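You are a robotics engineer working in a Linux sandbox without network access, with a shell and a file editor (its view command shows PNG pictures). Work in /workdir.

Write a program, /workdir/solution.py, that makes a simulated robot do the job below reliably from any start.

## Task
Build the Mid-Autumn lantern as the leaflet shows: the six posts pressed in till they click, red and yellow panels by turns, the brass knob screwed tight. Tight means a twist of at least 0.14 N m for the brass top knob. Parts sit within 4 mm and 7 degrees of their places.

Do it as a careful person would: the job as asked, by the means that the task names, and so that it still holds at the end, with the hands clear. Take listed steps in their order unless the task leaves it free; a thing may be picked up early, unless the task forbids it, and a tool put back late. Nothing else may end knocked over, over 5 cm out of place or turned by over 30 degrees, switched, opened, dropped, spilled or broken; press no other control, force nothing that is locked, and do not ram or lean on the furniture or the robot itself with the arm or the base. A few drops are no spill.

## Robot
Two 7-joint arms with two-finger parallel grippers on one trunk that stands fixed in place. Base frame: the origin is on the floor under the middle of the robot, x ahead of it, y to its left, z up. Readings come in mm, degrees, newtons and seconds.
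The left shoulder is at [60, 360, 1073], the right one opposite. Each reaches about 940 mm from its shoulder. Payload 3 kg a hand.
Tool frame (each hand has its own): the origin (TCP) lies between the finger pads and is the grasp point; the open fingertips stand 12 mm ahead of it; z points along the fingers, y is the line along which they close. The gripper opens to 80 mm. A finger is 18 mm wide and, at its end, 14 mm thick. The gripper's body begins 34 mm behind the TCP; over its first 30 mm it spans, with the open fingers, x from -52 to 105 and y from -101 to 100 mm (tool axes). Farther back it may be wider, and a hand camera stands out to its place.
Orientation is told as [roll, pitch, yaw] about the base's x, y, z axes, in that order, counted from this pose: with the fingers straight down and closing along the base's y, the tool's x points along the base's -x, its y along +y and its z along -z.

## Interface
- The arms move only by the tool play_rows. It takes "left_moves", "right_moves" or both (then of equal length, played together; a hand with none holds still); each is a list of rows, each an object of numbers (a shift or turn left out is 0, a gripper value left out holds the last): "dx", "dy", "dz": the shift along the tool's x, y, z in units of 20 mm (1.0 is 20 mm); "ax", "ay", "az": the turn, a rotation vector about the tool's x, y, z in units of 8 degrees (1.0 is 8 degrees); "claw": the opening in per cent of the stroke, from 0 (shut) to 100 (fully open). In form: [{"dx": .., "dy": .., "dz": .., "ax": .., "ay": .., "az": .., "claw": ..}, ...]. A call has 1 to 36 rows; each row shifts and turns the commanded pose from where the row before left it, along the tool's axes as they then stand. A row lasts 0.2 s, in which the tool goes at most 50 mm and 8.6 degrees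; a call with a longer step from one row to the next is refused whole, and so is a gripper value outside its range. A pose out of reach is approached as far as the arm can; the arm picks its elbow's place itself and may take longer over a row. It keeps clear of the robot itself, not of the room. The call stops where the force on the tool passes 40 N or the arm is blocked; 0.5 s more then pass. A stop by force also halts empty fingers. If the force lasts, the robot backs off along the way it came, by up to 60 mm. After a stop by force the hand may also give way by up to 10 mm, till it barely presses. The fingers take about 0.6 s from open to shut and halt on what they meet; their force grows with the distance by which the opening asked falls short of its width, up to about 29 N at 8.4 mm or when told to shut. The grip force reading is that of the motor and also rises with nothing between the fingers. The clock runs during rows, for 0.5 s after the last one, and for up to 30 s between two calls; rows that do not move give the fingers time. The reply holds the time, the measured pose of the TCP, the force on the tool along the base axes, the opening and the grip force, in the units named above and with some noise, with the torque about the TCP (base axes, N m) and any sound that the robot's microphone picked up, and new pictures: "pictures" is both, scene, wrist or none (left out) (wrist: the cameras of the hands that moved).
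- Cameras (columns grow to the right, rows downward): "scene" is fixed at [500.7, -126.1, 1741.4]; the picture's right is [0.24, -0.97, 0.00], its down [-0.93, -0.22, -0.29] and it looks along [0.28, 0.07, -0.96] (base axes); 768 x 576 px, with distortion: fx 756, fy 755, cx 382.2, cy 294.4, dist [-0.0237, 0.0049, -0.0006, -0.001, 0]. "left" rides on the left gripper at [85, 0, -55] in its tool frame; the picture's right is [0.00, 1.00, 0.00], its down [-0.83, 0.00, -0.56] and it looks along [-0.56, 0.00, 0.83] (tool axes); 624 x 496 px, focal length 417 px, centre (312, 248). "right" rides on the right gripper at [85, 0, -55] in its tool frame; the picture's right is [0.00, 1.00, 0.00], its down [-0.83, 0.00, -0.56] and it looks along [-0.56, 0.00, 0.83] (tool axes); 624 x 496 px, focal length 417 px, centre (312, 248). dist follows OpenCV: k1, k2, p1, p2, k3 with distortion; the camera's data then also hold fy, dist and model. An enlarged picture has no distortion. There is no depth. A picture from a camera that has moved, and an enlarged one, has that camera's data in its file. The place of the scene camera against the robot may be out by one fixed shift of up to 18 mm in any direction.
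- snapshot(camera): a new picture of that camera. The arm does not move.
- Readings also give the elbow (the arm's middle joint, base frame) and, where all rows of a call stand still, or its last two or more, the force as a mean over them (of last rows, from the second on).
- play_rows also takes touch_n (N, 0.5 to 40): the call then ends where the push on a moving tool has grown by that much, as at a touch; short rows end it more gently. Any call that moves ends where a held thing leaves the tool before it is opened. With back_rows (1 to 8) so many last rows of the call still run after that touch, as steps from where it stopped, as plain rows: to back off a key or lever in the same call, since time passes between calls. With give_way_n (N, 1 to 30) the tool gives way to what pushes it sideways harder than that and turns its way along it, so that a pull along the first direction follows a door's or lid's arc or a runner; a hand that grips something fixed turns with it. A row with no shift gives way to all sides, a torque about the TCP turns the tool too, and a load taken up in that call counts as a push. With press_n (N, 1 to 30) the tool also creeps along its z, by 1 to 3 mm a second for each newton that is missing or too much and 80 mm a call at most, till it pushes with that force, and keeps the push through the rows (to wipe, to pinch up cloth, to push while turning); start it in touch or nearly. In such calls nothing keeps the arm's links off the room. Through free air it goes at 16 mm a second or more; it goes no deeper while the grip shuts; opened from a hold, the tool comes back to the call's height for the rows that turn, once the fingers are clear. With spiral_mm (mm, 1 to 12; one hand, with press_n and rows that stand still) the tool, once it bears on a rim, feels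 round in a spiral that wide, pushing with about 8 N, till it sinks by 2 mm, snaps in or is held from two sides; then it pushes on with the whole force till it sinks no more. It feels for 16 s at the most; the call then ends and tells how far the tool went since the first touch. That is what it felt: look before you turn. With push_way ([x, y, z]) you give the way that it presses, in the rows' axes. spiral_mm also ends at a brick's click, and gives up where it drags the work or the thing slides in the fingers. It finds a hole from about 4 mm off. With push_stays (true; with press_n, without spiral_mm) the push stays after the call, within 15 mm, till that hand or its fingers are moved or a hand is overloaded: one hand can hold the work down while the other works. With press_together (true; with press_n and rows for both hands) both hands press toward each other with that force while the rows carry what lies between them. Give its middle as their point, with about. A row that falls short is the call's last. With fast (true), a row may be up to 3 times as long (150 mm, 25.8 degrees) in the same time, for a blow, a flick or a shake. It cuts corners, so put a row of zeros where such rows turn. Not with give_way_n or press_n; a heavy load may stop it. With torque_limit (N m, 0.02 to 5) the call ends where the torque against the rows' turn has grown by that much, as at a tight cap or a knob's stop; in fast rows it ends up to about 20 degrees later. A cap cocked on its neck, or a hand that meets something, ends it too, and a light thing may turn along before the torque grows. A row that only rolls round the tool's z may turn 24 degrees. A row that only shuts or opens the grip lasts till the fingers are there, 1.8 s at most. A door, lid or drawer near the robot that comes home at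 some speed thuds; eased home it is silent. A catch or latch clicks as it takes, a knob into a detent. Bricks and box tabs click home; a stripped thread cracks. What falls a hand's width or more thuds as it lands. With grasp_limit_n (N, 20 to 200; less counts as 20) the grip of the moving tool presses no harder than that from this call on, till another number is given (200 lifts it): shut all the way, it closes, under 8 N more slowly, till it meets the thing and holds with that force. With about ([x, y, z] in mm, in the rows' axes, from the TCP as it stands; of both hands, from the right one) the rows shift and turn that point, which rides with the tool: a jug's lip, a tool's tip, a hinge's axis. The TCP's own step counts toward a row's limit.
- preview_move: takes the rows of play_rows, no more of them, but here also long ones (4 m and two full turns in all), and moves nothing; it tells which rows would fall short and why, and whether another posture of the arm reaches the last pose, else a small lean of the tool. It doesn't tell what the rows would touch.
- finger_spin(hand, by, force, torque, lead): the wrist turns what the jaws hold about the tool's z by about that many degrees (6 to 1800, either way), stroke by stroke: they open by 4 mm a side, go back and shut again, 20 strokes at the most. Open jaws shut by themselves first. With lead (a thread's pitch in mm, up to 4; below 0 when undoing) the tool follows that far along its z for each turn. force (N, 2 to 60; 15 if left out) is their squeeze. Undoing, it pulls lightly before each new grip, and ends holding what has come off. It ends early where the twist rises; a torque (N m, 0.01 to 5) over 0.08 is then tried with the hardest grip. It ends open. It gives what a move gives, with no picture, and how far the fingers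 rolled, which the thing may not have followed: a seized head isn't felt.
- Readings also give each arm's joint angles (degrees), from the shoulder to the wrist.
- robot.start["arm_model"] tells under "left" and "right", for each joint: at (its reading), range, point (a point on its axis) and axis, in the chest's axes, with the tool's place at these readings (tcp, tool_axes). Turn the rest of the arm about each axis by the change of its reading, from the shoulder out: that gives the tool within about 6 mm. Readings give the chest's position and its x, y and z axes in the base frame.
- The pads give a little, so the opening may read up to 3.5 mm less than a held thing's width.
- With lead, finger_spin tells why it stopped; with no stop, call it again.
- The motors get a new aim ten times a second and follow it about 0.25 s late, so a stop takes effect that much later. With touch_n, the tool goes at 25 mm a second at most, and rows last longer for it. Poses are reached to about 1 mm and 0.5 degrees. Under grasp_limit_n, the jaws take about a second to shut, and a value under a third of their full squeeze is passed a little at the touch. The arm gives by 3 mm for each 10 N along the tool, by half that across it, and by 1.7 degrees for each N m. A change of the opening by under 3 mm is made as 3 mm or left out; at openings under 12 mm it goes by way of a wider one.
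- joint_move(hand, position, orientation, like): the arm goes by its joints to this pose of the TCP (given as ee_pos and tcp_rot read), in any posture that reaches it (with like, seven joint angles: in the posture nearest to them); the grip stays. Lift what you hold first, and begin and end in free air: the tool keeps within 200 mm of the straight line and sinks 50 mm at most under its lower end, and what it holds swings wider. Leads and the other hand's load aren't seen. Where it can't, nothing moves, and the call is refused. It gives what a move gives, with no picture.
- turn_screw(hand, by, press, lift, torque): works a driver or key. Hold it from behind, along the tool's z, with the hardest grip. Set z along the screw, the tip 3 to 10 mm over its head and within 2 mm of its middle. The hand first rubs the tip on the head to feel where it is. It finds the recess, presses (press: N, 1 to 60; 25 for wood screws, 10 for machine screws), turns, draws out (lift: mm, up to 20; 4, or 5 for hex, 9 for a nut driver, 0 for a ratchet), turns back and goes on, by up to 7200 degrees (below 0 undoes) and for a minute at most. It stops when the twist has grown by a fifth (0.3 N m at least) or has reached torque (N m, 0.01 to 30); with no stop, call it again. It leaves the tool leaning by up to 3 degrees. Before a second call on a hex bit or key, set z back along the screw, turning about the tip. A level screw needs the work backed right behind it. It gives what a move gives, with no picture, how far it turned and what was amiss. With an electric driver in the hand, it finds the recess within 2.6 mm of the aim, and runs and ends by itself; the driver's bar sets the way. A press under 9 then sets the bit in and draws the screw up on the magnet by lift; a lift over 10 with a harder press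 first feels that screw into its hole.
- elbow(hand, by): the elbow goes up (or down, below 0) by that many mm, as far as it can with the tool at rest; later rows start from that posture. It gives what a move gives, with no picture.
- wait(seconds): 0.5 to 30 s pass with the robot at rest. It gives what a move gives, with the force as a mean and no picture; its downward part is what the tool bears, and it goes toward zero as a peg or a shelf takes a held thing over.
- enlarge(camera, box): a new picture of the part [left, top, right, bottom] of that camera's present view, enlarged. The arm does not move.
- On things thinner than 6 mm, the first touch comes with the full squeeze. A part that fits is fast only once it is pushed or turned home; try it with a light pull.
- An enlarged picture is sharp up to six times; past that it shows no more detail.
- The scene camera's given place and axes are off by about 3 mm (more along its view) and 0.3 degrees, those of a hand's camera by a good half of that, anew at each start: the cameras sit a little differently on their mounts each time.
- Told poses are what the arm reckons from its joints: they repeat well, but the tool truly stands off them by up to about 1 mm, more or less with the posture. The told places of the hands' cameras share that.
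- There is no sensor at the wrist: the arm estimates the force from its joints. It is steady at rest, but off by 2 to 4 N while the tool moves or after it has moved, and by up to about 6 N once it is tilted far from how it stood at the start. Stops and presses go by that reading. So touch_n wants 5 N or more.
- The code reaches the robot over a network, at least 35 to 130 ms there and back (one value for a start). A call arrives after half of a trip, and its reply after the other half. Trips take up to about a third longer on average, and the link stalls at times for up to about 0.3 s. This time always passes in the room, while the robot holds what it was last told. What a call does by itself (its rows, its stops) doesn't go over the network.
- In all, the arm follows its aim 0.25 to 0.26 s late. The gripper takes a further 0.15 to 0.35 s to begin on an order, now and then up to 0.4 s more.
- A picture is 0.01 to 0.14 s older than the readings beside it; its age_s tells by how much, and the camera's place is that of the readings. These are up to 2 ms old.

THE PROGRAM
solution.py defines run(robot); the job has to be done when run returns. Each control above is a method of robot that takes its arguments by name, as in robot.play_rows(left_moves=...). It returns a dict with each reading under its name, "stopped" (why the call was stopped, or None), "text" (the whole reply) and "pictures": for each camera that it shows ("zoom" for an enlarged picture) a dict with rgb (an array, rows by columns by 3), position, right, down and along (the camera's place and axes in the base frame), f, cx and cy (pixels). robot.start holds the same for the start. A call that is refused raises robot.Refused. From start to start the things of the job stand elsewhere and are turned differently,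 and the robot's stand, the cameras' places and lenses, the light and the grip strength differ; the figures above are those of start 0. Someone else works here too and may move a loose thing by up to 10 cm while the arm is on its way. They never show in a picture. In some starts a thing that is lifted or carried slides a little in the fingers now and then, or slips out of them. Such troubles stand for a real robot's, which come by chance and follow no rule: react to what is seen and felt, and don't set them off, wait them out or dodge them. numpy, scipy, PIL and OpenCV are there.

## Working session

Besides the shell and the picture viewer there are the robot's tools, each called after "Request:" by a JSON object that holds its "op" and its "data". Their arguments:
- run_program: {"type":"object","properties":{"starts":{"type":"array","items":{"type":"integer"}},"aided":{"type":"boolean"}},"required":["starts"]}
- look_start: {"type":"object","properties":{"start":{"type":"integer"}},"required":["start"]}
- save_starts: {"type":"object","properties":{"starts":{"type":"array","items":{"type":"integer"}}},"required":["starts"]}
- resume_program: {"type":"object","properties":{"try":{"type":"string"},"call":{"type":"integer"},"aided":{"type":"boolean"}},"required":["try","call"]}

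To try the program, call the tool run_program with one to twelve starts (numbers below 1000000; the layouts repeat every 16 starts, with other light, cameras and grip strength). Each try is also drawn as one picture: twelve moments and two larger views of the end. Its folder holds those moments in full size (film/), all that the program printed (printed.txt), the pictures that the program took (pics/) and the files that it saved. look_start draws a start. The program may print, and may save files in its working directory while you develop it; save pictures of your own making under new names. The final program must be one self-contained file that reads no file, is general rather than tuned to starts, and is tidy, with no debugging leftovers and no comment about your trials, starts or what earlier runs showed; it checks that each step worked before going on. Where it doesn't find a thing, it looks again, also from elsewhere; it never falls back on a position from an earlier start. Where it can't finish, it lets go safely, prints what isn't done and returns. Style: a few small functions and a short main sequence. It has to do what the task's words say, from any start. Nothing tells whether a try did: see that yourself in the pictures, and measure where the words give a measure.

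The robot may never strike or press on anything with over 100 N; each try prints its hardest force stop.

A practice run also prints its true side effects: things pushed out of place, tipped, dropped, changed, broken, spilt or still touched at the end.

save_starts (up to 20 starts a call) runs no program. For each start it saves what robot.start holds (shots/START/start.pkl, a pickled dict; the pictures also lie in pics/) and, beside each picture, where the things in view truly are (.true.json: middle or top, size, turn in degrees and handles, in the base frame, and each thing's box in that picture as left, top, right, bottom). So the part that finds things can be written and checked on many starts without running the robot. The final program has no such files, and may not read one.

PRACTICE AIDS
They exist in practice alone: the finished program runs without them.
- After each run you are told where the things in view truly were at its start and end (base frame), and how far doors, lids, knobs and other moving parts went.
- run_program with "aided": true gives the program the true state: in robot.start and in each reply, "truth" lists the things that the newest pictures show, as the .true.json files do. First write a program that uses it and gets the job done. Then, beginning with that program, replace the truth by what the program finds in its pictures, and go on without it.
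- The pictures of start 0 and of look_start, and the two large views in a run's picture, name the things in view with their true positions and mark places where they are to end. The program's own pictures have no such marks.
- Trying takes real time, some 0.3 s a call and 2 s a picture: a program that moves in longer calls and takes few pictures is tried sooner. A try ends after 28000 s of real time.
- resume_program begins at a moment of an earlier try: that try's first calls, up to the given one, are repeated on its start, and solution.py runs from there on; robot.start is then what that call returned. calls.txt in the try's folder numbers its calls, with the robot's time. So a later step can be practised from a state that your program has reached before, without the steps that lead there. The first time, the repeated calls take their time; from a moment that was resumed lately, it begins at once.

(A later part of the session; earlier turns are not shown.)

Request:
{"op": "run_program", "data": {"starts": [104,105,106,107,108,109,110,111,112,113,114,115]}}

```text
start 104: the program ran to its end; ended at 1356 s after 691 calls; force stops 0; side effects: none; picture: runs/050_start104/film.png
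truly, at the start (base frame, mm): lantern base middle [821.0, -21.0, 822.0], turned -85.0 degrees; red silk panel middle [667.0, -126.0, 790.0], turned 5.0 degrees; yellow silk panel middle [677.0, -238.0, 790.0], turned 5.0 degrees; red silk panel middle [670.0, -162.0, 790.0], turned 5.0 degrees; shadow drum middle [741.0, 347.0, 759.0], turned 46.0 degrees; yellow silk panel middle [680.0, -275.0, 790.0], turned 5.0 degrees; red silk panel middle [673.0, -200.0, 790.0], turned 5.0 degrees; yellow silk panel middle [683.0, -315.0, 790.0], turned 5.0 degrees; green lantern roof middle [790.0, 192.0, 741.0], turned -83.0 degrees; electric candle middle [617.0, 229.0, 762.0], turned 157.0 degrees; six-sided top frame middle [610.0, 50.0, 727.0], turned 93.0 degrees; bamboo post middle [767.0, -213.0, 797.0], turned 8.0 degrees; bamboo post middle [773.0, -255.0, 797.0], turned 8.0 degrees; bamboo post middle [779.0, -296.0, 797.0], turned 8.0 degrees; bamboo post middle [785.0, -338.0, 797.0], turned 8.0 degrees; bamboo post middle [792.0, -380.0, 797.0], turned 8.0 degrees
truly, at the end (base frame, mm): lantern base middle [633.0, 1.0, 822.0], turned -74.0 degrees; yellow silk panel middle [580.0, -15.0, 794.0], turned -74.0 degrees; red silk panel middle [619.0, -60.0, 794.0], turned -14.0 degrees; shadow drum middle [632.0, 0.0, 797.0], turned 2.0 degrees; red silk panel middle [588.0, 43.0, 794.0], turned 46.0 degrees; yellow silk panel middle [646.0, 58.0, 794.0], turned -13.0 degrees; green lantern roof middle [633.0, 0.0, 891.0], turned -93.0 degrees; electric candle middle [632.0, 1.0, 778.0], turned -66.0 degrees; six-sided top frame middle [633.0, 1.0, 863.0], turned 107.0 degrees; bamboo post middle [586.0, -49.0, 802.0], turned -58.0 degrees; bamboo post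 middle [567.0, 16.0, 802.0], turned -58.0 degrees; bamboo post middle [614.0, 66.0, 802.0], turned -59.0 degrees; bamboo post middle [680.0, 50.0, 802.0], turned -59.0 degrees; brass top knob middle [705.0, 82.0, 731.0], turned 49.0 degrees; toffee middle [612.0, -540.0, 728.0], turned -90.0 degrees; black lead middle [632.0, 512.0, 723.0]
Could not screw the knob tight: the left arm did not get there: stopped in row 8 (left hand): the held thing left the tool; the co call 566
Could not screw the knob tight: the left arm did not get there: stopped in row 8 (left hand): the held thing left the tool; the co call 628
Could not screw the knob tight: there is no way to carry the knob. call 675
Could not screw the knob tight: there is no way to carry the knob. call 689
Not done: screw the knob tight. call 691

start 105: the program ran to its end; ended at 1368 s after 706 calls; force stops 0; side effects: none; picture: runs/050_start105/film.png
truly, at the start (base frame, mm): lantern base middle [820.0, -20.0, 822.0], turned -89.0 degrees; red silk panel middle [664.0, -170.0, 790.0], turned -7.0 degrees; yellow silk panel middle [649.0, -281.0, 790.0], turned -7.0 degrees; red silk panel middle [659.0, -205.0, 790.0], turned -7.0 degrees; shadow drum middle [639.0, 410.0, 759.0], turned 101.0 degrees; yellow silk panel middle [644.0, -318.0, 790.0], turned -7.0 degrees; red silk panel middle [654.0, -243.0, 790.0], turned -7.0 degrees; yellow silk panel middle [639.0, -358.0, 790.0], turned -7.0 degrees; green lantern roof middle [805.0, 195.0, 741.0], turned -90.0 degrees; electric candle middle [693.0, 316.0, 762.0], turned 148.0 degrees; six-sided top frame middle [655.0, 75.0, 727.0], turned -90.0 degrees; bamboo post middle [762.0, -216.0, 797.0], turned 22.0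 degrees; bamboo post middle [778.0, -255.0, 797.0], turned 22.0 degrees; bamboo post middle [793.0, -294.0, 797.0], turned 22.0 degrees; bamboo post middle [809.0, -333.0, 797.0], turned 22.0 degrees; bamboo post middle [825.0, -372.0, 797.0], turned 22.0 degrees
truly, at the end (base frame, mm): lantern base middle [635.0, -40.0, 822.0], turned -22.0 degrees; shadow drum middle [634.0, -39.0, 797.0], turned -72.0 degrees; green lantern roof middle [634.0, -40.0, 891.0], turned -58.0 degrees; electric candle middle [635.0, -39.0, 778.0], turned -37.0 degrees; six-sided top frame middle [636.0, -40.0, 863.0], turned -82.0 degrees; bamboo post middle [644.0, -107.0, 802.0], turned -7.0 degrees; brass top knob middle [635.0, -40.0, 928.0], turned -140.0 degrees; toffee middle [612.0, -540.0, 728.0], turned -90.0 degrees; black lead middle [632.0, 512.0, 723.0]; nougat middle [696.0, -540.0, 728.0], turned -90.0 degrees; black plug middle [721.0, 466.0, 726.0], turned -90.0 degrees; panel rack middle [652.0, -258.0, 736.0], turned -98.0 degrees; black plug middle [720.0, 558.0, 725.0], turned -90.0 degrees
The lantern is built. call 706

start 106: the program ran to its end; ended at 1737 s after 890 calls; force stops 0; side effects: none; picture: runs/050_start106/film.png
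truly, at the start (base frame, mm): lantern base middle [822.0, -39.0, 822.0], turned -91.0 degrees; red silk panel middle [649.0, -221.0, 790.0], turned 18.0 degrees; yellow silk panel middle [684.0, -327.0, 790.0], turned 18.0 degrees; red silk panel middle [660.0, -255.0, 790.0], turned 18.0 degrees; shadow drum middle [714.0, 381.0, 759.0], turned -73.0 degrees; yellow silk panel middle [695.0, -363.0, 790.0], turned 18.0 degrees; red silk panel middle [672.0, -291.0, 790.0], turned 18.0 degrees; yellow silk panel middle [708.0, -401.0, 790.0], turned 18.0 degrees; green lantern roof middle [805.0, 195.0, 741.0], turned -90.0 degrees; electric candle middle [624.0, 165.0, 762.0], turned 69.0 degrees; six-sided top frame middle [643.0, 35.0, 727.0], turned -82.0 degrees; bamboo post middle [822.0, -179.0, 797.0], turned 2.0 degrees; bamboo post middle [823.0, -221.0, 797.0], turned 2.0 degrees; bamboo post middle [824.0, -263.0, 797.0], turned 2.0 degrees; bamboo post middle [825.0, -305.0, 797.0], turned 2.0 degrees; bamboo post middle [826.0, -347.0, 797.0], turned 2.0 degrees
truly, at the end (base frame, mm): lantern base middle [633.0, -91.0, 822.0], turned -147.0 degrees; red silk panel middle [668.0, -143.0, 794.0], turned -147.0 degrees; shadow drum middle [633.0, -91.0, 797.0], turned 169.0 degrees; yellow silk panel middle [607.0, -145.0, 794.0], turned -27.0 degrees; green lantern roof middle [633.0, -90.0, 891.0], turned -174.0 degrees; six-sided top frame middle [633.0, -90.0, 863.0], turned 153.0 degrees; bamboo post middle [694.0, -122.0, 802.0], turned -177.0 degrees; bamboo post middle [637.0, -159.0, 802.0], turned -7.0 degrees; brass top knob middle [633.0, -91.0, 928.0], turned -81.0 degrees; toffee middle [612.0, -540.0, 728.0], turned -90.0 degrees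; black lead middle [632.0, 512.0, 723.0]; nougat middle [696.0, -540.0, 728.0], turned -90.0 degrees; panel rack middle [677.0, -308.0, 736.0], turned -72.0 degrees; black plug middle [721.0, 466.0, 726.0], turned -90.0 degrees; black plug middle [720.0, 558.0, 725.0], turned -90.0 degrees
Could not bring the base within reach: the left arm did not get there: stopped in row 4 (left hand): the held thing left the tool; call 82
Could not bring the base within reach: it is not between the fingers. call 145
Could not screw the knob tight: the right arm did not get there: stopped in row 1 (right hand): the held thing left the tool; the  call 669
The lantern is built. call 890

start 107: the program ran to its end; ended at 1679 s after 848 calls; force stops 0; side effects: none; picture: runs/050_start107/film.png
truly, at the start (base frame, mm): lantern base middle [816.0, -74.0, 822.0], turned -90.0 degrees; red silk panel middle [683.0, -251.0, 790.0], turned -10.0 degrees; yellow silk panel middle [664.0, -362.0, 790.0], turned -10.0 degrees; red silk panel middle [677.0, -287.0, 790.0], turned -10.0 degrees; shadow drum middle [666.0, 279.0, 759.0], turned 52.0 degrees; yellow silk panel middle [658.0, -399.0, 790.0], turned -10.0 degrees; red silk panel middle [671.0, -324.0, 790.0], turned -10.0 degrees; yellow silk panel middle [651.0, -439.0, 790.0], turned -10.0 degrees; green lantern roof middle [805.0, 145.0, 741.0], turned -90.0 degrees; electric candle middle [662.0, 142.0, 762.0], turned -82.0 degrees; six-sided top frame middle [652.0, 19.0, 727.0], turned -88.0 degrees; bamboo post middle [786.0, -250.0, 797.0], turned 8.0 degrees; bamboo post middle [791.0, -292.0, 797.0], turned 8.0 degrees; bamboo post middle [797.0, -334.0, 797.0], turned 8.0 degrees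; bamboo post middle [802.0, -375.0, 797.0], turned 8.0 degrees; bamboo post middle [808.0, -417.0, 797.0], turned 8.0 degrees
truly, at the end (base frame, mm): lantern base middle [635.0, -99.0, 822.0], turned -176.0 degrees; red silk panel middle [640.0, -161.0, 794.0], turned -176.0 degrees; shadow drum middle [635.0, -99.0, 797.0], turned -117.0 degrees; yellow silk panel middle [590.0, -131.0, 794.0], turned -56.0 degrees; green lantern roof middle [635.0, -99.0, 891.0], turned 149.0 degrees; six-sided top frame middle [635.0, -98.0, 863.0], turned -176.0 degrees; bamboo post middle [567.0, -104.0, 802.0], turned -113.0 degrees; bamboo post middle [673.0, -155.0, 802.0], turned -131.0 degrees; bamboo post middle [605.0, -160.0, 802.0], turned -131.0 degrees; brass top knob middle [635.0, -99.0, 928.0], turned 9.0 degrees; black lead middle [632.0, 462.0, 723.0]; toffee middle [612.0, -590.0, 728.0], turned -90.0 degrees; panel rack middle [668.0, -344.0, 736.0], turned -101.0 degrees; black plug middle [721.0, 416.0, 726.0], turned -90.0 degrees; black plug middle [720.0, 508.0, 725.0], turned -90.0 degrees; nougat middle [696.0, -590.0, 728.0], turned -90.0 degrees
Could not put on the drum: the left arm did not get there: stopped in row 13 (left hand): the held thing left the tool; the comman call 61
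Could not bring the base within reach: the left arm did not get there: stopped in row 21 (left hand): the held thing left the tool call 206
The lantern is built. call 848

start 108: the program ran to its end; ended at 1299 s after 691 calls; force stops 0; side effects: none; picture: runs/050_start108/film.png
truly, at the start (base frame, mm): lantern base middle [797.0, 20.0, 822.0], turned -89.0 degrees; red silk panel middle [601.0, -121.0, 790.0], turned -2.0 degrees; yellow silk panel middle [597.0, -233.0, 790.0], turned -2.0 degrees; red silk panel middle [600.0, -157.0, 790.0], turned -2.0 degrees; shadow drum middle [628.0, 359.0, 759.0], turned 5.0 degrees; yellow silk panel middle [595.0, -271.0, 790.0], turned -2.0 degrees; red silk panel middle [599.0, -195.0, 790.0], turned -2.0 degrees; yellow silk panel middle [594.0, -311.0, 790.0], turned -2.0 degrees; green lantern roof middle [805.0, 245.0, 741.0], turned -90.0 degrees; electric candle middle [784.0, 406.0, 762.0], turned 96.0 degrees; six-sided top frame middle [626.0, 141.0, 727.0], turned -97.0 degrees; bamboo post middle [747.0, -154.0, 797.0], turned 9.0 degrees; bamboo post middle [753.0, -195.0, 797.0], turned 9.0 degrees; bamboo post middle [759.0, -237.0, 797.0], turned 9.0 degrees; bamboo post middle [766.0, -278.0, 797.0], turned 9.0 degrees; bamboo post middle [772.0, -320.0, 797.0], turned 9.0 degrees
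truly, at the end (base frame, mm): lantern base middle [630.0, 3.0, 822.0], turned -165.0 degrees; shadow drum middle [630.0, 4.0, 797.0], turned 59.0 degrees; red silk panel middle [645.0, -50.0, 794.0], turned -165.0 degrees; yellow silk panel middle [683.0, -11.0, 794.0], turned 75.0 degrees; green lantern roof middle [630.0, 4.0, 891.0], turned 160.0 degrees; electric candle middle [629.0, 4.0, 778.0], turned -23.0 degrees; six-sided top frame middle [630.0, 3.0, 863.0], turned -165.0 degrees; bamboo post middle [678.0, -45.0, 802.0], turned -150.0 degrees; brass top knob middle [630.0, 3.0, 928.0], turned 51.0 degrees; toffee middle [612.0, -490.0, 728.0], turned -90.0 degrees; black lead middle [632.0, 562.0, 723.0]; nougat middle [696.0, -490.0, 728.0], turned -90.0 degrees; black plug middle [721.0, 516.0, 726.0], turned -90.0 degrees; panel rack middle [597.0, -216.0, 736.0], turned -92.0 degrees
The lantern is built. call 691

start 109: the program ran to its end; ended at 1292 s after 678 calls; force stops 0; side effects: none; picture: runs/050_start109/film.png
truly, at the start (base frame, mm): lantern base middle [819.0, -35.0, 822.0], turned -88.0 degrees; red silk panel middle [658.0, -117.0, 790.0], turned 3.0 degrees; yellow silk panel middle [664.0, -229.0, 790.0], turned 3.0 degrees; red silk panel middle [660.0, -153.0, 790.0], turned 3.0 degrees; shadow drum middle [723.0, 336.0, 759.0], turned 1.0 degrees; yellow silk panel middle [665.0, -267.0, 790.0], turned 3.0 degrees; red silk panel middle [662.0, -191.0, 790.0], turned 3.0 degrees; yellow silk panel middle [667.0, -307.0, 790.0], turned 3.0 degrees; green lantern roof middle [805.0, 195.0, 741.0], turned -90.0 degrees; electric candle middle [668.0, 238.0, 762.0], turned -3.0 degrees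; six-sided top frame middle [637.0, 107.0, 727.0], turned -98.0 degrees; bamboo post middle [768.0, -162.0, 797.0], turned 1.0 degrees; bamboo post middle [769.0, -204.0, 797.0], turned 1.0 degrees; bamboo post middle [769.0, -246.0, 797.0], turned 1.0 degrees; bamboo post middle [770.0, -288.0, 797.0], turned 1.0 degrees; bamboo post middle [771.0, -330.0, 797.0], turned 1.0 degrees
truly, at the end (base frame, mm): lantern base middle [637.0, 8.0, 822.0], turned -31.0 degrees; shadow drum middle [636.0, 8.0, 797.0], turned 15.0 degrees; green lantern roof middle [637.0, 9.0, 891.0], turned -43.0 degrees; electric candle middle [636.0, 8.0, 778.0], turned 103.0 degrees; six-sided top frame middle [636.0, 9.0, 863.0], turned 149.0 degrees; brass top knob middle [637.0, 8.0, 928.0], turned 76.0 degrees; toffee middle [612.0, -540.0, 728.0], turned -90.0 degrees; black lead middle [632.0, 512.0, 723.0]; nougat middle [696.0, -540.0, 728.0], turned -90.0 degrees; black plug middle [721.0, 466.0, 726.0], turned -90.0 degrees; black plug middle [720.0, 558.0, 725.0], turned -90.0 degrees
The lantern is built. call 678

start 110: the program ran to its end; ended at 1492 s after 738 calls; force stops 0; side effects: none; picture: runs/050_start110/film.png
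truly, at the start (base frame, mm): lantern base middle [802.0, -133.0, 822.0], turned -77.0 degrees; red silk panel middle [647.0, -321.0, 790.0], turned 24.0 degrees; yellow silk panel middle [692.0, -423.0, 790.0], turned 24.0 degrees; red silk panel middle [661.0, -353.0, 790.0], turned 24.0 degrees; shadow drum middle [717.0, 260.0, 759.0], turned -53.0 degrees; yellow silk panel middle [708.0, -457.0, 790.0], turned 24.0 degrees; red silk panel middle [677.0, -388.0, 790.0], turned 24.0 degrees; yellow silk panel middle [724.0, -494.0, 790.0], turned 24.0 degrees; green lantern roof middle [794.0, 113.0, 741.0], turned -89.0 degrees; electric candle middle [603.0, 127.0, 762.0], turned -150.0 degrees; six-sided top frame middle [617.0, -48.0, 727.0], turned 86.0 degrees; bamboo post middle [834.0, -278.0, 797.0], turned -1.0 degrees; bamboo post middle [834.0, -320.0, 797.0], turned -1.0 degrees; bamboo post middle [833.0, -362.0, 797.0], turned -1.0 degrees; bamboo post middle [832.0, -404.0, 797.0], turned -1.0 degrees; bamboo post middle [832.0, -446.0, 797.0], turned -1.0 degrees
truly, at the end (base frame, mm): lantern base middle [634.0, -104.0, 822.0], turned 30.0 degrees; red silk panel middle [606.0, -56.0, 794.0], turned -150.0 degrees; yellow silk panel middle [661.0, -152.0, 794.0], turned -150.0 degrees; red silk panel middle [606.0, -152.0, 794.0], turned 150.0 degrees; shadow drum middle [634.0, -104.0, 797.0], turned -57.0 degrees; red silk panel middle [689.0, -104.0, 794.0], turned 90.0 degrees; yellow silk panel middle [571.0, -104.0, 794.0], turned 90.0 degrees; green lantern roof middle [634.0, -104.0, 891.0], turned -4.0 degrees; electric candle middle [634.0, -104.0, 778.0], turned 31.0 degrees; six-sided top frame middle [633.0, -104.0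, 863.0], turned -30.0 degrees; bamboo post middle [693.0, -138.0, 802.0], turned 179.0 degrees; bamboo post middle [634.0, -172.0, 802.0], turned 60.0 degrees; bamboo post middle [575.0, -138.0, 802.0], turned 60.0 degrees; bamboo post middle [575.0, -70.0, 802.0], turned 105.0 degrees; brass top knob middle [634.0, -104.0, 928.0], turned -82.0 degrees; black lead middle [632.0, 412.0, 723.0]
The lantern is built. call 738

start 111: the program ran to its end; ended at 1221 s after 638 calls; force stops 0; side effects: none; picture: runs/050_start111/film.png
truly, at the start (base frame, mm): lantern base middle [792.0, -46.0, 822.0], turned -85.0 degrees; red silk panel middle [684.0, -181.0, 790.0], turned -11.0 degrees; yellow silk panel middle [662.0, -290.0, 790.0], turned -11.0 degrees; red silk panel middle [677.0, -216.0, 790.0], turned -11.0 degrees; shadow drum middle [701.0, 400.0, 759.0], turned 46.0 degrees; yellow silk panel middle [655.0, -328.0, 790.0], turned -11.0 degrees; red silk panel middle [670.0, -253.0, 790.0], turned -11.0 degrees; yellow silk panel middle [647.0, -367.0, 790.0], turned -11.0 degrees; green lantern roof middle [805.0, 195.0, 741.0], turned -90.0 degrees; electric candle middle [593.0, 334.0, 762.0], turned -112.0 degrees; six-sided top frame middle [608.0, 165.0, 727.0], turned -165.0 degrees; bamboo post middle [848.0, -177.0, 797.0], turned 5.0 degrees; bamboo post middle [851.0, -218.0, 797.0], turned 5.0 degrees; bamboo post middle [855.0, -260.0, 797.0], turned 5.0 degrees; bamboo post middle [858.0, -302.0, 797.0], turned 5.0 degrees; bamboo post middle [862.0, -344.0, 797.0], turned 5.0 degrees
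truly, at the end (base frame, mm): lantern base middle [633.0, -51.0, 822.0], turned -130.0 degrees; yellow silk panel middle [685.0, -32.0, 794.0], turned -70.0 degrees; red silk panel middle [581.0, -70.0, 794.0], turned 110.0 degrees; shadow drum middle [633.0, -51.0, 797.0], turned -138.0 degrees; yellow silk panel middle [591.0, -16.0, 794.0], turned 50.0 degrees; yellow silk panel middle [622.0, -113.0, 794.0], turned -10.0 degrees; green lantern roof middle [633.0, -51.0, 891.0], turned -166.0 degrees; electric candle middle [633.0, -51.0, 778.0], turned -30.0 degrees; six-sided top frame middle [634.0, -51.0, 863.0], turned -10.0 degrees; bamboo post middle [589.0, -104.0, 802.0], turned -40.0 degrees; bamboo post middle [566.0, -40.0, 802.0], turned 5.0 degrees; bamboo post middle [656.0, -115.0, 802.0], turned 50.0 degrees; brass top knob middle [633.0, -51.0, 928.0], turned 102.0 degrees; toffee middle [612.0, -540.0, 728.0], turned -90.0 degrees; black lead middle [632.0, 512.0, 723.0]; nougat middle [696.0, -540.0, 728.0], turned -90.0 degrees
The lantern is built. call 638

start 112: the program ran to its end; ended at 1351 s after 702 calls; force stops 0; side effects: none; picture: runs/050_start112/film.png
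truly, at the start (base frame, mm): lantern base middle [824.0, -41.0, 822.0], turned -94.0 degrees; red silk panel middle [626.0, -97.0, 790.0], turned 9.0 degrees; yellow silk panel middle [644.0, -207.0, 790.0], turned 9.0 degrees; red silk panel middle [632.0, -132.0, 790.0], turned 9.0 degrees; shadow drum middle [664.0, 267.0, 759.0], turned 13.0 degrees; yellow silk panel middle [650.0, -244.0, 790.0], turned 9.0 degrees; red silk panel middle [638.0, -169.0, 790.0], turned 9.0 degrees; yellow silk panel middle [657.0, -284.0, 790.0], turned 9.0 degrees; green lantern roof middle [805.0, 195.0, 741.0], turned -90.0 degrees; electric candle middle [674.0, 192.0, 762.0], turned 8.0 degrees; six-sided top frame middle [655.0, 75.0, 727.0], turned -90.0 degrees; bamboo post middle [755.0, -202.0, 797.0], turned 3.0 degrees; bamboo post middle [757.0, -244.0, 797.0], turned 3.0 degrees; bamboo post middle [759.0, -286.0, 797.0], turned 3.0 degrees; bamboo post middle [761.0, -328.0, 797.0], turned 3.0 degrees; bamboo post middle [763.0, -370.0, 797.0], turned 3.0 degrees
truly, at the end (base frame, mm): lantern base middle [635.0, 30.0, 822.0], turned -133.0 degrees; yellow silk panel middle [582.0, 14.0, 794.0], turned -73.0 degrees; red silk panel middle [622.0, -24.0, 794.0], turned -13.0 degrees; shadow drum middle [635.0, 30.0, 797.0], turned 60.0 degrees; green lantern roof middle [635.0, 30.0, 891.0], turned -97.0 degrees; electric candle middle [635.0, 30.0, 778.0], turned -95.0 degrees; six-sided top frame middle [634.0, 30.0, 863.0], turned 46.0 degrees; bamboo post middle [588.0, -20.0, 802.0], turned -58.0 degrees; bamboo post middle [568.0, 45.0, 802.0], turned -58.0 degrees; brass top knob middle [635.0, 30.0, 928.0], turned 144.0 degrees; toffee middle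 [612.0, -540.0, 728.0], turned -90.0 degrees; black lead middle [632.0, 512.0, 723.0]; nougat middle [696.0, -540.0, 728.0], turned -90.0 degrees; black plug middle [721.0, 466.0, 726.0], turned -90.0 degrees; black plug middle [720.0, 558.0, 725.0], turned -90.0 degrees
The lantern is built. call 702

start 113: the program ran to its end; ended at 1285 s after 685 calls; force stops 0; side effects: none; picture: runs/050_start113/film.png
truly, at the start (base frame, mm): lantern base middle [814.0, -40.0, 822.0], turned -92.0 degrees; red silk panel middle [684.0, -170.0, 790.0], turned 6.0 degrees; yellow silk panel middle [696.0, -281.0, 790.0], turned 6.0 degrees; red silk panel middle [688.0, -205.0, 790.0], turned 6.0 degrees; shadow drum middle [609.0, 240.0, 759.0], turned 25.0 degrees; yellow silk panel middle [700.0, -319.0, 790.0], turned 6.0 degrees; red silk panel middle [692.0, -243.0, 790.0], turned 6.0 degrees; yellow silk panel middle [704.0, -359.0, 790.0], turned 6.0 degrees; green lantern roof middle [805.0, 195.0, 741.0], turned -90.0 degrees; electric candle middle [686.0, 281.0, 762.0], turned 160.0 degrees; six-sided top frame middle [632.0, 75.0, 727.0], turned -88.0 degrees; bamboo post middle [851.0, -194.0, 797.0], turned -4.0 degrees; bamboo post middle [848.0, -236.0, 797.0], turned -4.0 degrees; bamboo post middle [844.0, -277.0, 797.0], turned -4.0 degrees; bamboo post middle [841.0, -319.0, 797.0], turned -4.0 degrees; bamboo post middle [838.0, -361.0, 797.0], turned -4.0 degrees
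truly, at the end (base frame, mm): lantern base middle [639.0, -53.0, 822.0], turned 36.0 degrees; red silk panel middle [613.0, -110.0, 794.0], turned 156.0 degrees; yellow silk panel middle [675.0, -104.0, 794.0], turned 36.0 degrees; shadow drum middle [639.0, -53.0, 797.0], turned -95.0 degrees; yellow silk panel middle [584.0, -60.0, 794.0], turned 96.0 degrees; green lantern roof middle [638.0, -53.0, 891.0], turned 8.0 degrees; electric candle middle [639.0, -53.0, 778.0], turned 30.0 degrees; six-sided top frame middle [639.0, -53.0, 863.0], turned -24.0 degrees; bamboo post middle [701.0, -81.0, 802.0], turned 141.0 degrees; bamboo post middle [646.0, -121.0, 802.0], turned 67.0 degrees; bamboo post middle [584.0, -93.0, 802.0], turned 157.0 degrees; bamboo post middle [577.0, -26.0, 802.0], turned 96.0 degrees; brass top knob middle [639.0, -53.0, 928.0], turned 101.0 degrees; toffee middle [612.0, -540.0, 728.0], turned -90.0 degrees; black lead middle [632.0, 512.0, 723.0]; nougat middle [696.0, -540.0, 728.0], turned -90.0 degrees
The lantern is built. call 685

start 114: the program ran to its end; ended at 1267 s after 663 calls; force stops 0; side effects: none; picture: runs/050_start114/film.png
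truly, at the start (base frame, mm): lantern base middle [812.0, -80.0, 822.0], turned -90.0 degrees; red silk panel middle [676.0, -186.0, 790.0], turned -21.0 degrees; yellow silk panel middle [635.0, -290.0, 790.0], turned -21.0 degrees; red silk panel middle [663.0, -219.0, 790.0], turned -21.0 degrees; shadow drum middle [757.0, 324.0, 759.0], turned -176.0 degrees; yellow silk panel middle [621.0, -325.0, 790.0], turned -21.0 degrees; red silk panel middle [649.0, -254.0, 790.0], turned -21.0 degrees; yellow silk panel middle [606.0, -363.0, 790.0], turned -21.0 degrees; green lantern roof middle [805.0, 145.0, 741.0], turned -90.0 degrees; electric candle middle [680.0, 253.0, 762.0], turned -50.0 degrees; six-sided top frame middle [616.0, 107.0, 727.0], turned -159.0 degrees; bamboo post middle [870.0, -220.0, 797.0], turned -6.0 degrees; bamboo post middle [866.0, -262.0, 797.0], turned -6.0 degrees; bamboo post middle [861.0, -304.0, 797.0], turned -6.0 degrees; bamboo post middle [857.0, -345.0, 797.0], turned -6.0 degrees; bamboo post middle [853.0, -387.0, 797.0], turned -6.0 degrees
truly, at the end (base frame, mm): lantern base middle [636.0, -53.0, 822.0], turned 142.0 degrees; red silk panel middle [602.0, -97.0, 794.0], turned 142.0 degrees; yellow silk panel middle [660.0, -111.0, 794.0], turned -158.0 degrees; shadow drum middle [636.0, -54.0, 797.0], turned -65.0 degrees; yellow silk panel middle [581.0, -46.0, 794.0], turned 82.0 degrees; green lantern roof middle [636.0, -53.0, 891.0], turned 109.0 degrees; electric candle middle [636.0, -53.0, 778.0], turned -131.0 degrees; six-sided top frame middle [635.0, -53.0, 863.0], turned -38.0 degrees; bamboo post middle [582.0, -11.0, 802.0], turned -128.0 degrees; bamboo post middle [689.0, -95.0, 802.0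], turned 173.0 degrees; bamboo post middle [626.0, -120.0, 802.0], turned 127.0 degrees; bamboo post middle [573.0, -79.0, 802.0], turned -159.0 degrees; brass top knob middle [636.0, -53.0, 928.0], turned -133.0 degrees; black lead middle [632.0, 462.0, 723.0]; toffee middle [612.0, -590.0, 728.0], turned -90.0 degrees; panel rack middle [642.0, -271.0, 736.0], turned -111.0 degrees
The lantern is built. call 663

start 115: the program ran to its end; ended at 1381 s after 695 calls; force stops 0; side effects: none; picture: runs/050_start115/film.png
truly, at the start (base frame, mm): lantern base middle [817.0, -45.0, 822.0], turned -87.0 degrees; red silk panel middle [727.0, -219.0, 790.0], turned -19.0 degrees; yellow silk panel middle [690.0, -325.0, 790.0], turned -19.0 degrees; red silk panel middle [715.0, -253.0, 790.0], turned -19.0 degrees; shadow drum middle [672.0, 384.0, 759.0], turned 96.0 degrees; yellow silk panel middle [678.0, -361.0, 790.0], turned -19.0 degrees; red silk panel middle [703.0, -289.0, 790.0], turned -19.0 degrees; yellow silk panel middle [665.0, -399.0, 790.0], turned -19.0 degrees; green lantern roof middle [805.0, 195.0, 741.0], turned -90.0 degrees; electric candle middle [596.0, 238.0, 762.0], turned -6.0 degrees; six-sided top frame middle [640.0, 90.0, 727.0], turned -80.0 degrees; bamboo post middle [863.0, -194.0, 797.0], turned -14.0 degrees; bamboo post middle [853.0, -235.0, 797.0], turned -14.0 degrees; bamboo post middle [842.0, -275.0, 797.0], turned -14.0 degrees; bamboo post middle [832.0, -316.0, 797.0], turned -14.0 degrees; bamboo post middle [822.0, -357.0, 797.0], turned -14.0 degrees
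truly, at the end (base frame, mm): lantern base middle [634.0, -102.0, 822.0], turned 81.0 degrees; red silk panel middle [573.0, -92.0, 794.0], turned -99.0 degrees; shadow drum middle [634.0, -102.0, 797.0], turned -67.0 degrees; yellow silk panel middle [696.0, -112.0, 794.0], turned -99.0 degrees; red silk panel middle [655.0, -153.0, 794.0], turned -159.0 degrees; yellow silk panel middle [595.0, -151.0, 794.0], turned 141.0 degrees; green lantern roof middle [634.0, -102.0, 891.0], turned 53.0 degrees; electric candle middle [634.0, -102.0, 778.0], turned -148.0 degrees; six-sided top frame middle [634.0, -102.0, 863.0], turned 141.0 degrees; bamboo post middle [687.0, -145.0, 802.0], turned 96.0 degrees; bamboo post middle [624.0, -169.0, 802.0], turned 81.0 degrees; bamboo post middle [571.0, -126.0, 802.0], turned 126.0 degrees; bamboo post middle [582.0, -59.0, 802.0], turned 126.0 degrees; brass top knob middle [634.0, -102.0, 928.0], turned 10.0 degrees; toffee middle [612.0, -540.0, 728.0], turned -90.0 degrees; black lead middle [632.0, 512.0, 723.0]
The lantern is built. call 695
```

```bash
cd /workdir && wc -l src/*.py && cat src/h_recover.py src/z_main.py src/f_room.py
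```

```text
   80 src/a_geometry.py
  183 src/b_vision.py
  124 src/c_parts.py
  146 src/c_shapes.py
  243 src/d_hand.py
  232 src/e_bench.py
  178 src/f_carry.py
  115 src/f_room.py
  150 src/g_lantern.py
   75 src/h_recover.py
   60 src/z_main.py
 1586 total


# ---------------------------------------------------------------- when something has gone wrong

def feel_into(hand, pose):
    """Lowers what the hand holds to the pose; where it meets the rim of a rack's slot, tries to either side."""
    for aside in (0, 1.5, -1.5, 3, -3, 4.5, -4.5, 0):
        goal = hand.pose_of(tool(pose) @ place(y=aside))
        hand.move(raised(hand.pose, pose[2] + 30 - hand.pose[2]), raised(goal, 30))
        if hand.lower(goal) < 12:
            break


def put_back(bench, hand):
    """Puts back what the hand still holds, or notes that it is lost."""
    hand.resync()
    for name in bench.carried_by(hand.side):
        route, carrier = hand.last_pick
        if not bench.other(hand).resting():
            step_back(bench.other(hand))
        if hand.read("gripper_width") < 1.5:
            bench.lose(name)
        elif name == "base":
            set_down(bench, name, route._replace(end=np.r_[hand.pose[:2], route.start[2], hand.pose[3:]]))
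        else:
            pose = route.start
            if carrier == bench.other(hand).side:
                spot = free_spots(bench.obstacles(name), 40, (610, route.end[1] + 200 * hand.sign))[0]
                pose, carrier = hand.pose_of(place(*spot, hand.mid_yaw(spot)) @ route.hold.matrix), None
            hand.travel(raised(pose, 45), route.hang + 20)
            feel_into(hand, pose)
            let_go(bench, name, route, tool(pose) @ inv(route.hold.matrix), carrier)


def lift_clear(bench, hand):
    if hand.pose[2] < CLEAR + 20:
        hand.grip(min(hand.read("gripper_width") + 4, 80))
        hand.move(at_height(hand.pose, CLEAR + 20))


def note_moves(bench, views):
    """Notes the standing things that are no longer where they were."""
    for name in sorted(MARKS.keys() - bench.lost - {"knob"} & {*bench.carried_by(None)}):
        last = bench.where(name)
        spot = np.r_[last[:2, 3], heading(last[:, 0])]
        at, score = search(views, name, around(spot, 170), spot[2], bench.cloud(name))
        still = likeness(views, MARKS[name][1], spot + grid(*[range(-6, 7, 2)] * 3)).max()
        print("   again", name, round(still, 2), round(score, 2), at[:2, 3], round(norm((at - last)[:2, 3])))
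        if tilt(last) < 5 and score > max(0.8, still + 0.12):
            bench.note(name, at)


def seek(bench, views, name):
    """Looks for a lost thing, farther and farther from where it was last."""
    last, cloud = np.r_[bulk(name, bench.where(name))[:, :2].mean(0), TABLE], bench.cloud()
    views = views + [hand.snapshot() for hand in look_round(bench, last)]
    for reach in (200, 300, 600):
        guess, score = hunt(views, name, bench.where(name), reach, cloud)
        print("   hunted", name, round(score, 2), bulk(name, guess).mean(0), "tilt", round(tilt(guess)))
        if score > FOUND[kind(name)] - 0.15 and locate(bench, name, guess):
            return
        cloud = np.vstack([cloud, bulk(name, guess)])


def recover(bench):
    """Frees the hands, and looks again at the table."""
    for hand in bench.hands:
        put_back(bench, hand)
        lift_clear(bench, hand)
    if bench.things:
        views = bench.survey()
        note_moves(bench, views)
        for name in sorted(bench.lost):
            seek(bench, views, name)
    bench.upset = False


# ---------------------------------------------------------------- the job

def stages(bench):
    """The job in the leaflet's order. The steps of one stage, each a function with arguments, may come in any order."""
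    yield {"find the parts": (find_all,)}
    yield {"check the left camera": (calibrate, bench.left, "frame")}
    yield {"put on the candle": (install, "candle", place(z=17))}
    yield {"put on the drum": (install, "drum", place(z=37))}
    yield {"bring the base within reach": (bring_base_near,)}
    yield {"check the right camera": (calibrate, bench.right, "base")}
    yield {f"press in post {i + 1}": (install, f"post {i}", place(*polar(68, angle, 17)), press_home)
           for i, angle in enumerate(SIXTHS)}
    for first, angles in ((0, (30, 150, 270)), (3, (90, 210, 330))):
        yield {f"slide in panel {i + 1}": (install, f"panel {i}", place(*polar(58.9, angle, 17), angle + 90))
               for i, angle in enumerate(angles, first)}
    yield {"put on the frame": (install, "frame", place(z=137))}
    yield {"put on the roof": (install, "roof", place(z=150))}
    yield {"screw the knob tight": (fit_knob,)}


def persist(bench, title, step, *arguments):
    """Tries a step, and after a trouble puts things right and tries it again. Tells if it worked."""
    bench.holds_tried, patience = [], 8
    while patience > 0:
        try:
            if bench.upset:
                recover(bench)
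            step(bench, *arguments)
            return True
        except (Trouble, bench.left.robot.Refused) as trouble:
            print(f"Could not {title}: {trouble}.")
            bench.upset = True
            patience -= 3 if isinstance(trouble, NoWay) else 1
    return False


def work_through(bench, stage):
    """Does a stage's steps and strikes them off; a failed one is tried again after the next. Tells if all are done."""
    while title := next((title for title in stage if persist(bench, title, *stage[title])), None):
        del stage[title]
    return not stage


def withdraw(bench):
    """Lets go, and takes both hands out of the way."""
    for action, hand in itertools.product((put_back, lift_clear, lambda _, hand: hand.rest()), bench.hands):
        try:
            action(bench, hand)
        except (Trouble, hand.robot.Refused) as trouble:
            print(f"While withdrawing: {trouble}.")


def run(robot):
    bench = Bench(robot)
    job = list(stages(bench))
    built = all(work_through(bench, stage) for stage in job)
    withdraw(bench)
    print("The lantern is built." if built else f"Not done: {', '.join(itertools.chain(*job))}.")


# ---------------------------------------------------------------- righting what has fallen, and making room

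SLENDER = "post", "panel"  # these do not stand on the table, so one hand passes them to the other


def able(bench, hands, name, at, holds):
    """Those of the hands that could hold a thing at this place."""
    cloud = bench.obstacles(name)
    return [hand for hand in hands if any(ways(hand, hold, name, [at], cloud) for hold in holds[kind(name)])]


def landings(bench, name, spots, hands):
    """Goals and holds for leaving a thing on one of the spots: standing, or else lying ready for one of the hands."""
    upright = [place(*spot, yaw) for spot in spots for yaw in (0, 30)]
    grounds = np.array([place(*spot, yaw) for spot in spots for yaw in range(0, 360, 30)])
    if kind(name) not in SLENDER:
        yield upright, HOLDS
    if name in ("candle", "drum"):
        yield upright, RIGHTING
    if name == "knob":  # the hand cannot lean far enough; let go at a slant, it tips onto its foot
        yield grounds @ place(z=3, pitch=16), RIGHTING
    if kind(name) in LYING:
        yield [at for at in grounds @ LYING[kind(name)] if able(bench, hands, name, at, RIGHTING)], SIDE_HOLDS


def shift(bench, name, spots, hands):
    """Takes a loose thing to one of the spots. Tells if there was a way."""
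    for goals, holds in landings(bench, name, spots, hands):
        with suppress(NoWay):
            carry(bench, name, plan(bench, name, goals, holds))
            return True
    return False


def hold_out(bench, name, hands):
    """One of the hands picks up a fallen part and holds its top out to the other. Tells if there was a way."""
    for lean, hand in itertools.product((42, 72), hands):
        with suppress(NoWay):
            goals = place(680, -40 * hand.sign, 1000, -90 * hand.sign, lean) @ ROUND[:7:6]
            route = plan(bench, name, goals, RIGHTING, [hand])
            fetch(bench, name, route, route.end)
            return True
    return False


def make_ready(bench, name, goal):
    """Does one move that brings a loose part nearer to being carried upright to the goal. Tells if there was one."""
    hands, room = bench.hands, 45
    if kind(name) in SLENDER:
        hands, room = [bench.other(hand) for hand in able(bench, hands, name, goal, HOLDS)], 72
        if hold_out(bench, name, hands):
            return True
    wish = 620, np.clip(bench.where(name)[1, 3], goal[1, 3] - 200, goal[1, 3] + 280)
    return shift(bench, name, free_spots(bench.obstacles(name), room, wish)[:12], hands)


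def route_to(bench, name, goal):
    """Plans how to carry a part to the goal. One that has fallen or is out of reach is first made ready."""
    for _ in range(5):
        make_sure(bench, name)
        with suppress(NoWay):
            return plan(bench, name, [goal], HOLDS)
        if bench.things[name][0] or not make_ready(bench, name, goal):
            break
    raise NoWay(f"there is no way to carry the {kind(name)}")


def low_way(start, site, cloud):
    """The bent line along which the base keeps farthest from the points."""
    rim = apply(start, np.linspace(ring(83, 0, 6), ring(83, 0, 6, 60), 8).reshape(-1, 3)) - start[:3, 3]
    bends = grid(range(-90, 91, 15), range(-90, 91, 15), 0)
    middles = (start[:3, 3] + site) / 2 + bends
    lines = np.hstack([np.linspace(start[:3, 3], middles, 12, axis=1), np.linspace(middles, site, 12, axis=1)])
    gaps = KDTree(cloud[:, :2]).query((lines[:, :, None] + rim)[..., :2])[0].min(2)
    best = np.argmin(np.exp(-gaps / 4).sum(1) + norm(bends, axis=1) / 1000)
    print("way", lines[best, 11], site, gaps[best].round())
    return lines[best]


def put_aside(bench, name, room, wish, line):
    """Takes a thing out of the base's way; if no hand can do that, it goes to the middle first."""
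    keep_clear = np.vstack([line, (line[:, None] + ring(90, 0, 40)).reshape(-1, 3)])
    aside = bench, name, free_spots(np.vstack([bench.obstacles(name), keep_clear]), room, wish)[:4], bench.hands
    middle = bench, name, free_spots(bench.obstacles(name), room, line[-1, :2])[:4], bench.hands
    if shift(*aside) or shift(*middle) and shift(*aside):
        return
    if KDTree(keep_clear).query(bulk(name, bench.where(name)))[0].min() < 15:
        raise NoWay(f"the {name} cannot be put aside")


def clear_site(bench):
    """Chooses where to build, within easy reach, and clears that place and the way to it."""
    cloud = bench.obstacles("base", "frame", "knob")
    site = free_spots(cloud, 103, (635, -100))[0]
    line = low_way(bench.where("base"), site, cloud)
    if norm(line - bench.where("frame")[:3, 3], axis=1).min() < 180:
        put_aside(bench, "frame", 90, (630, site[1] + 180), line)
    if norm(site - bench.where("knob")[:3, 3]) < 250:
        put_aside(bench, "knob", 45, (610, site[1] + 370), line)
    return line


def bring_base_near(bench):
    """Carries the base by its rod, just above the table, and turns it so that all its slots can be reached."""
    line = clear_site(bench)
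    site, yaw = line[-1], heading(bench.where("base")[:, 0])
    turn = wrap(heading(site - bench.right.shoulder) + 15 - yaw, 60)
    route = plan(bench, "base", [place(*site, yaw + turn)], HOLDS)
    pick(bench, "base", route)
    start = raised(route.hand.pose, 15)
    way = [start + np.r_[spot - line[0], 0, 0, 0] for spot in line[[0, 11, -1]]]
    route.hand.move(*way, raised(route.end, 15), pace=20)
    set_down(bench, "base", route)
```

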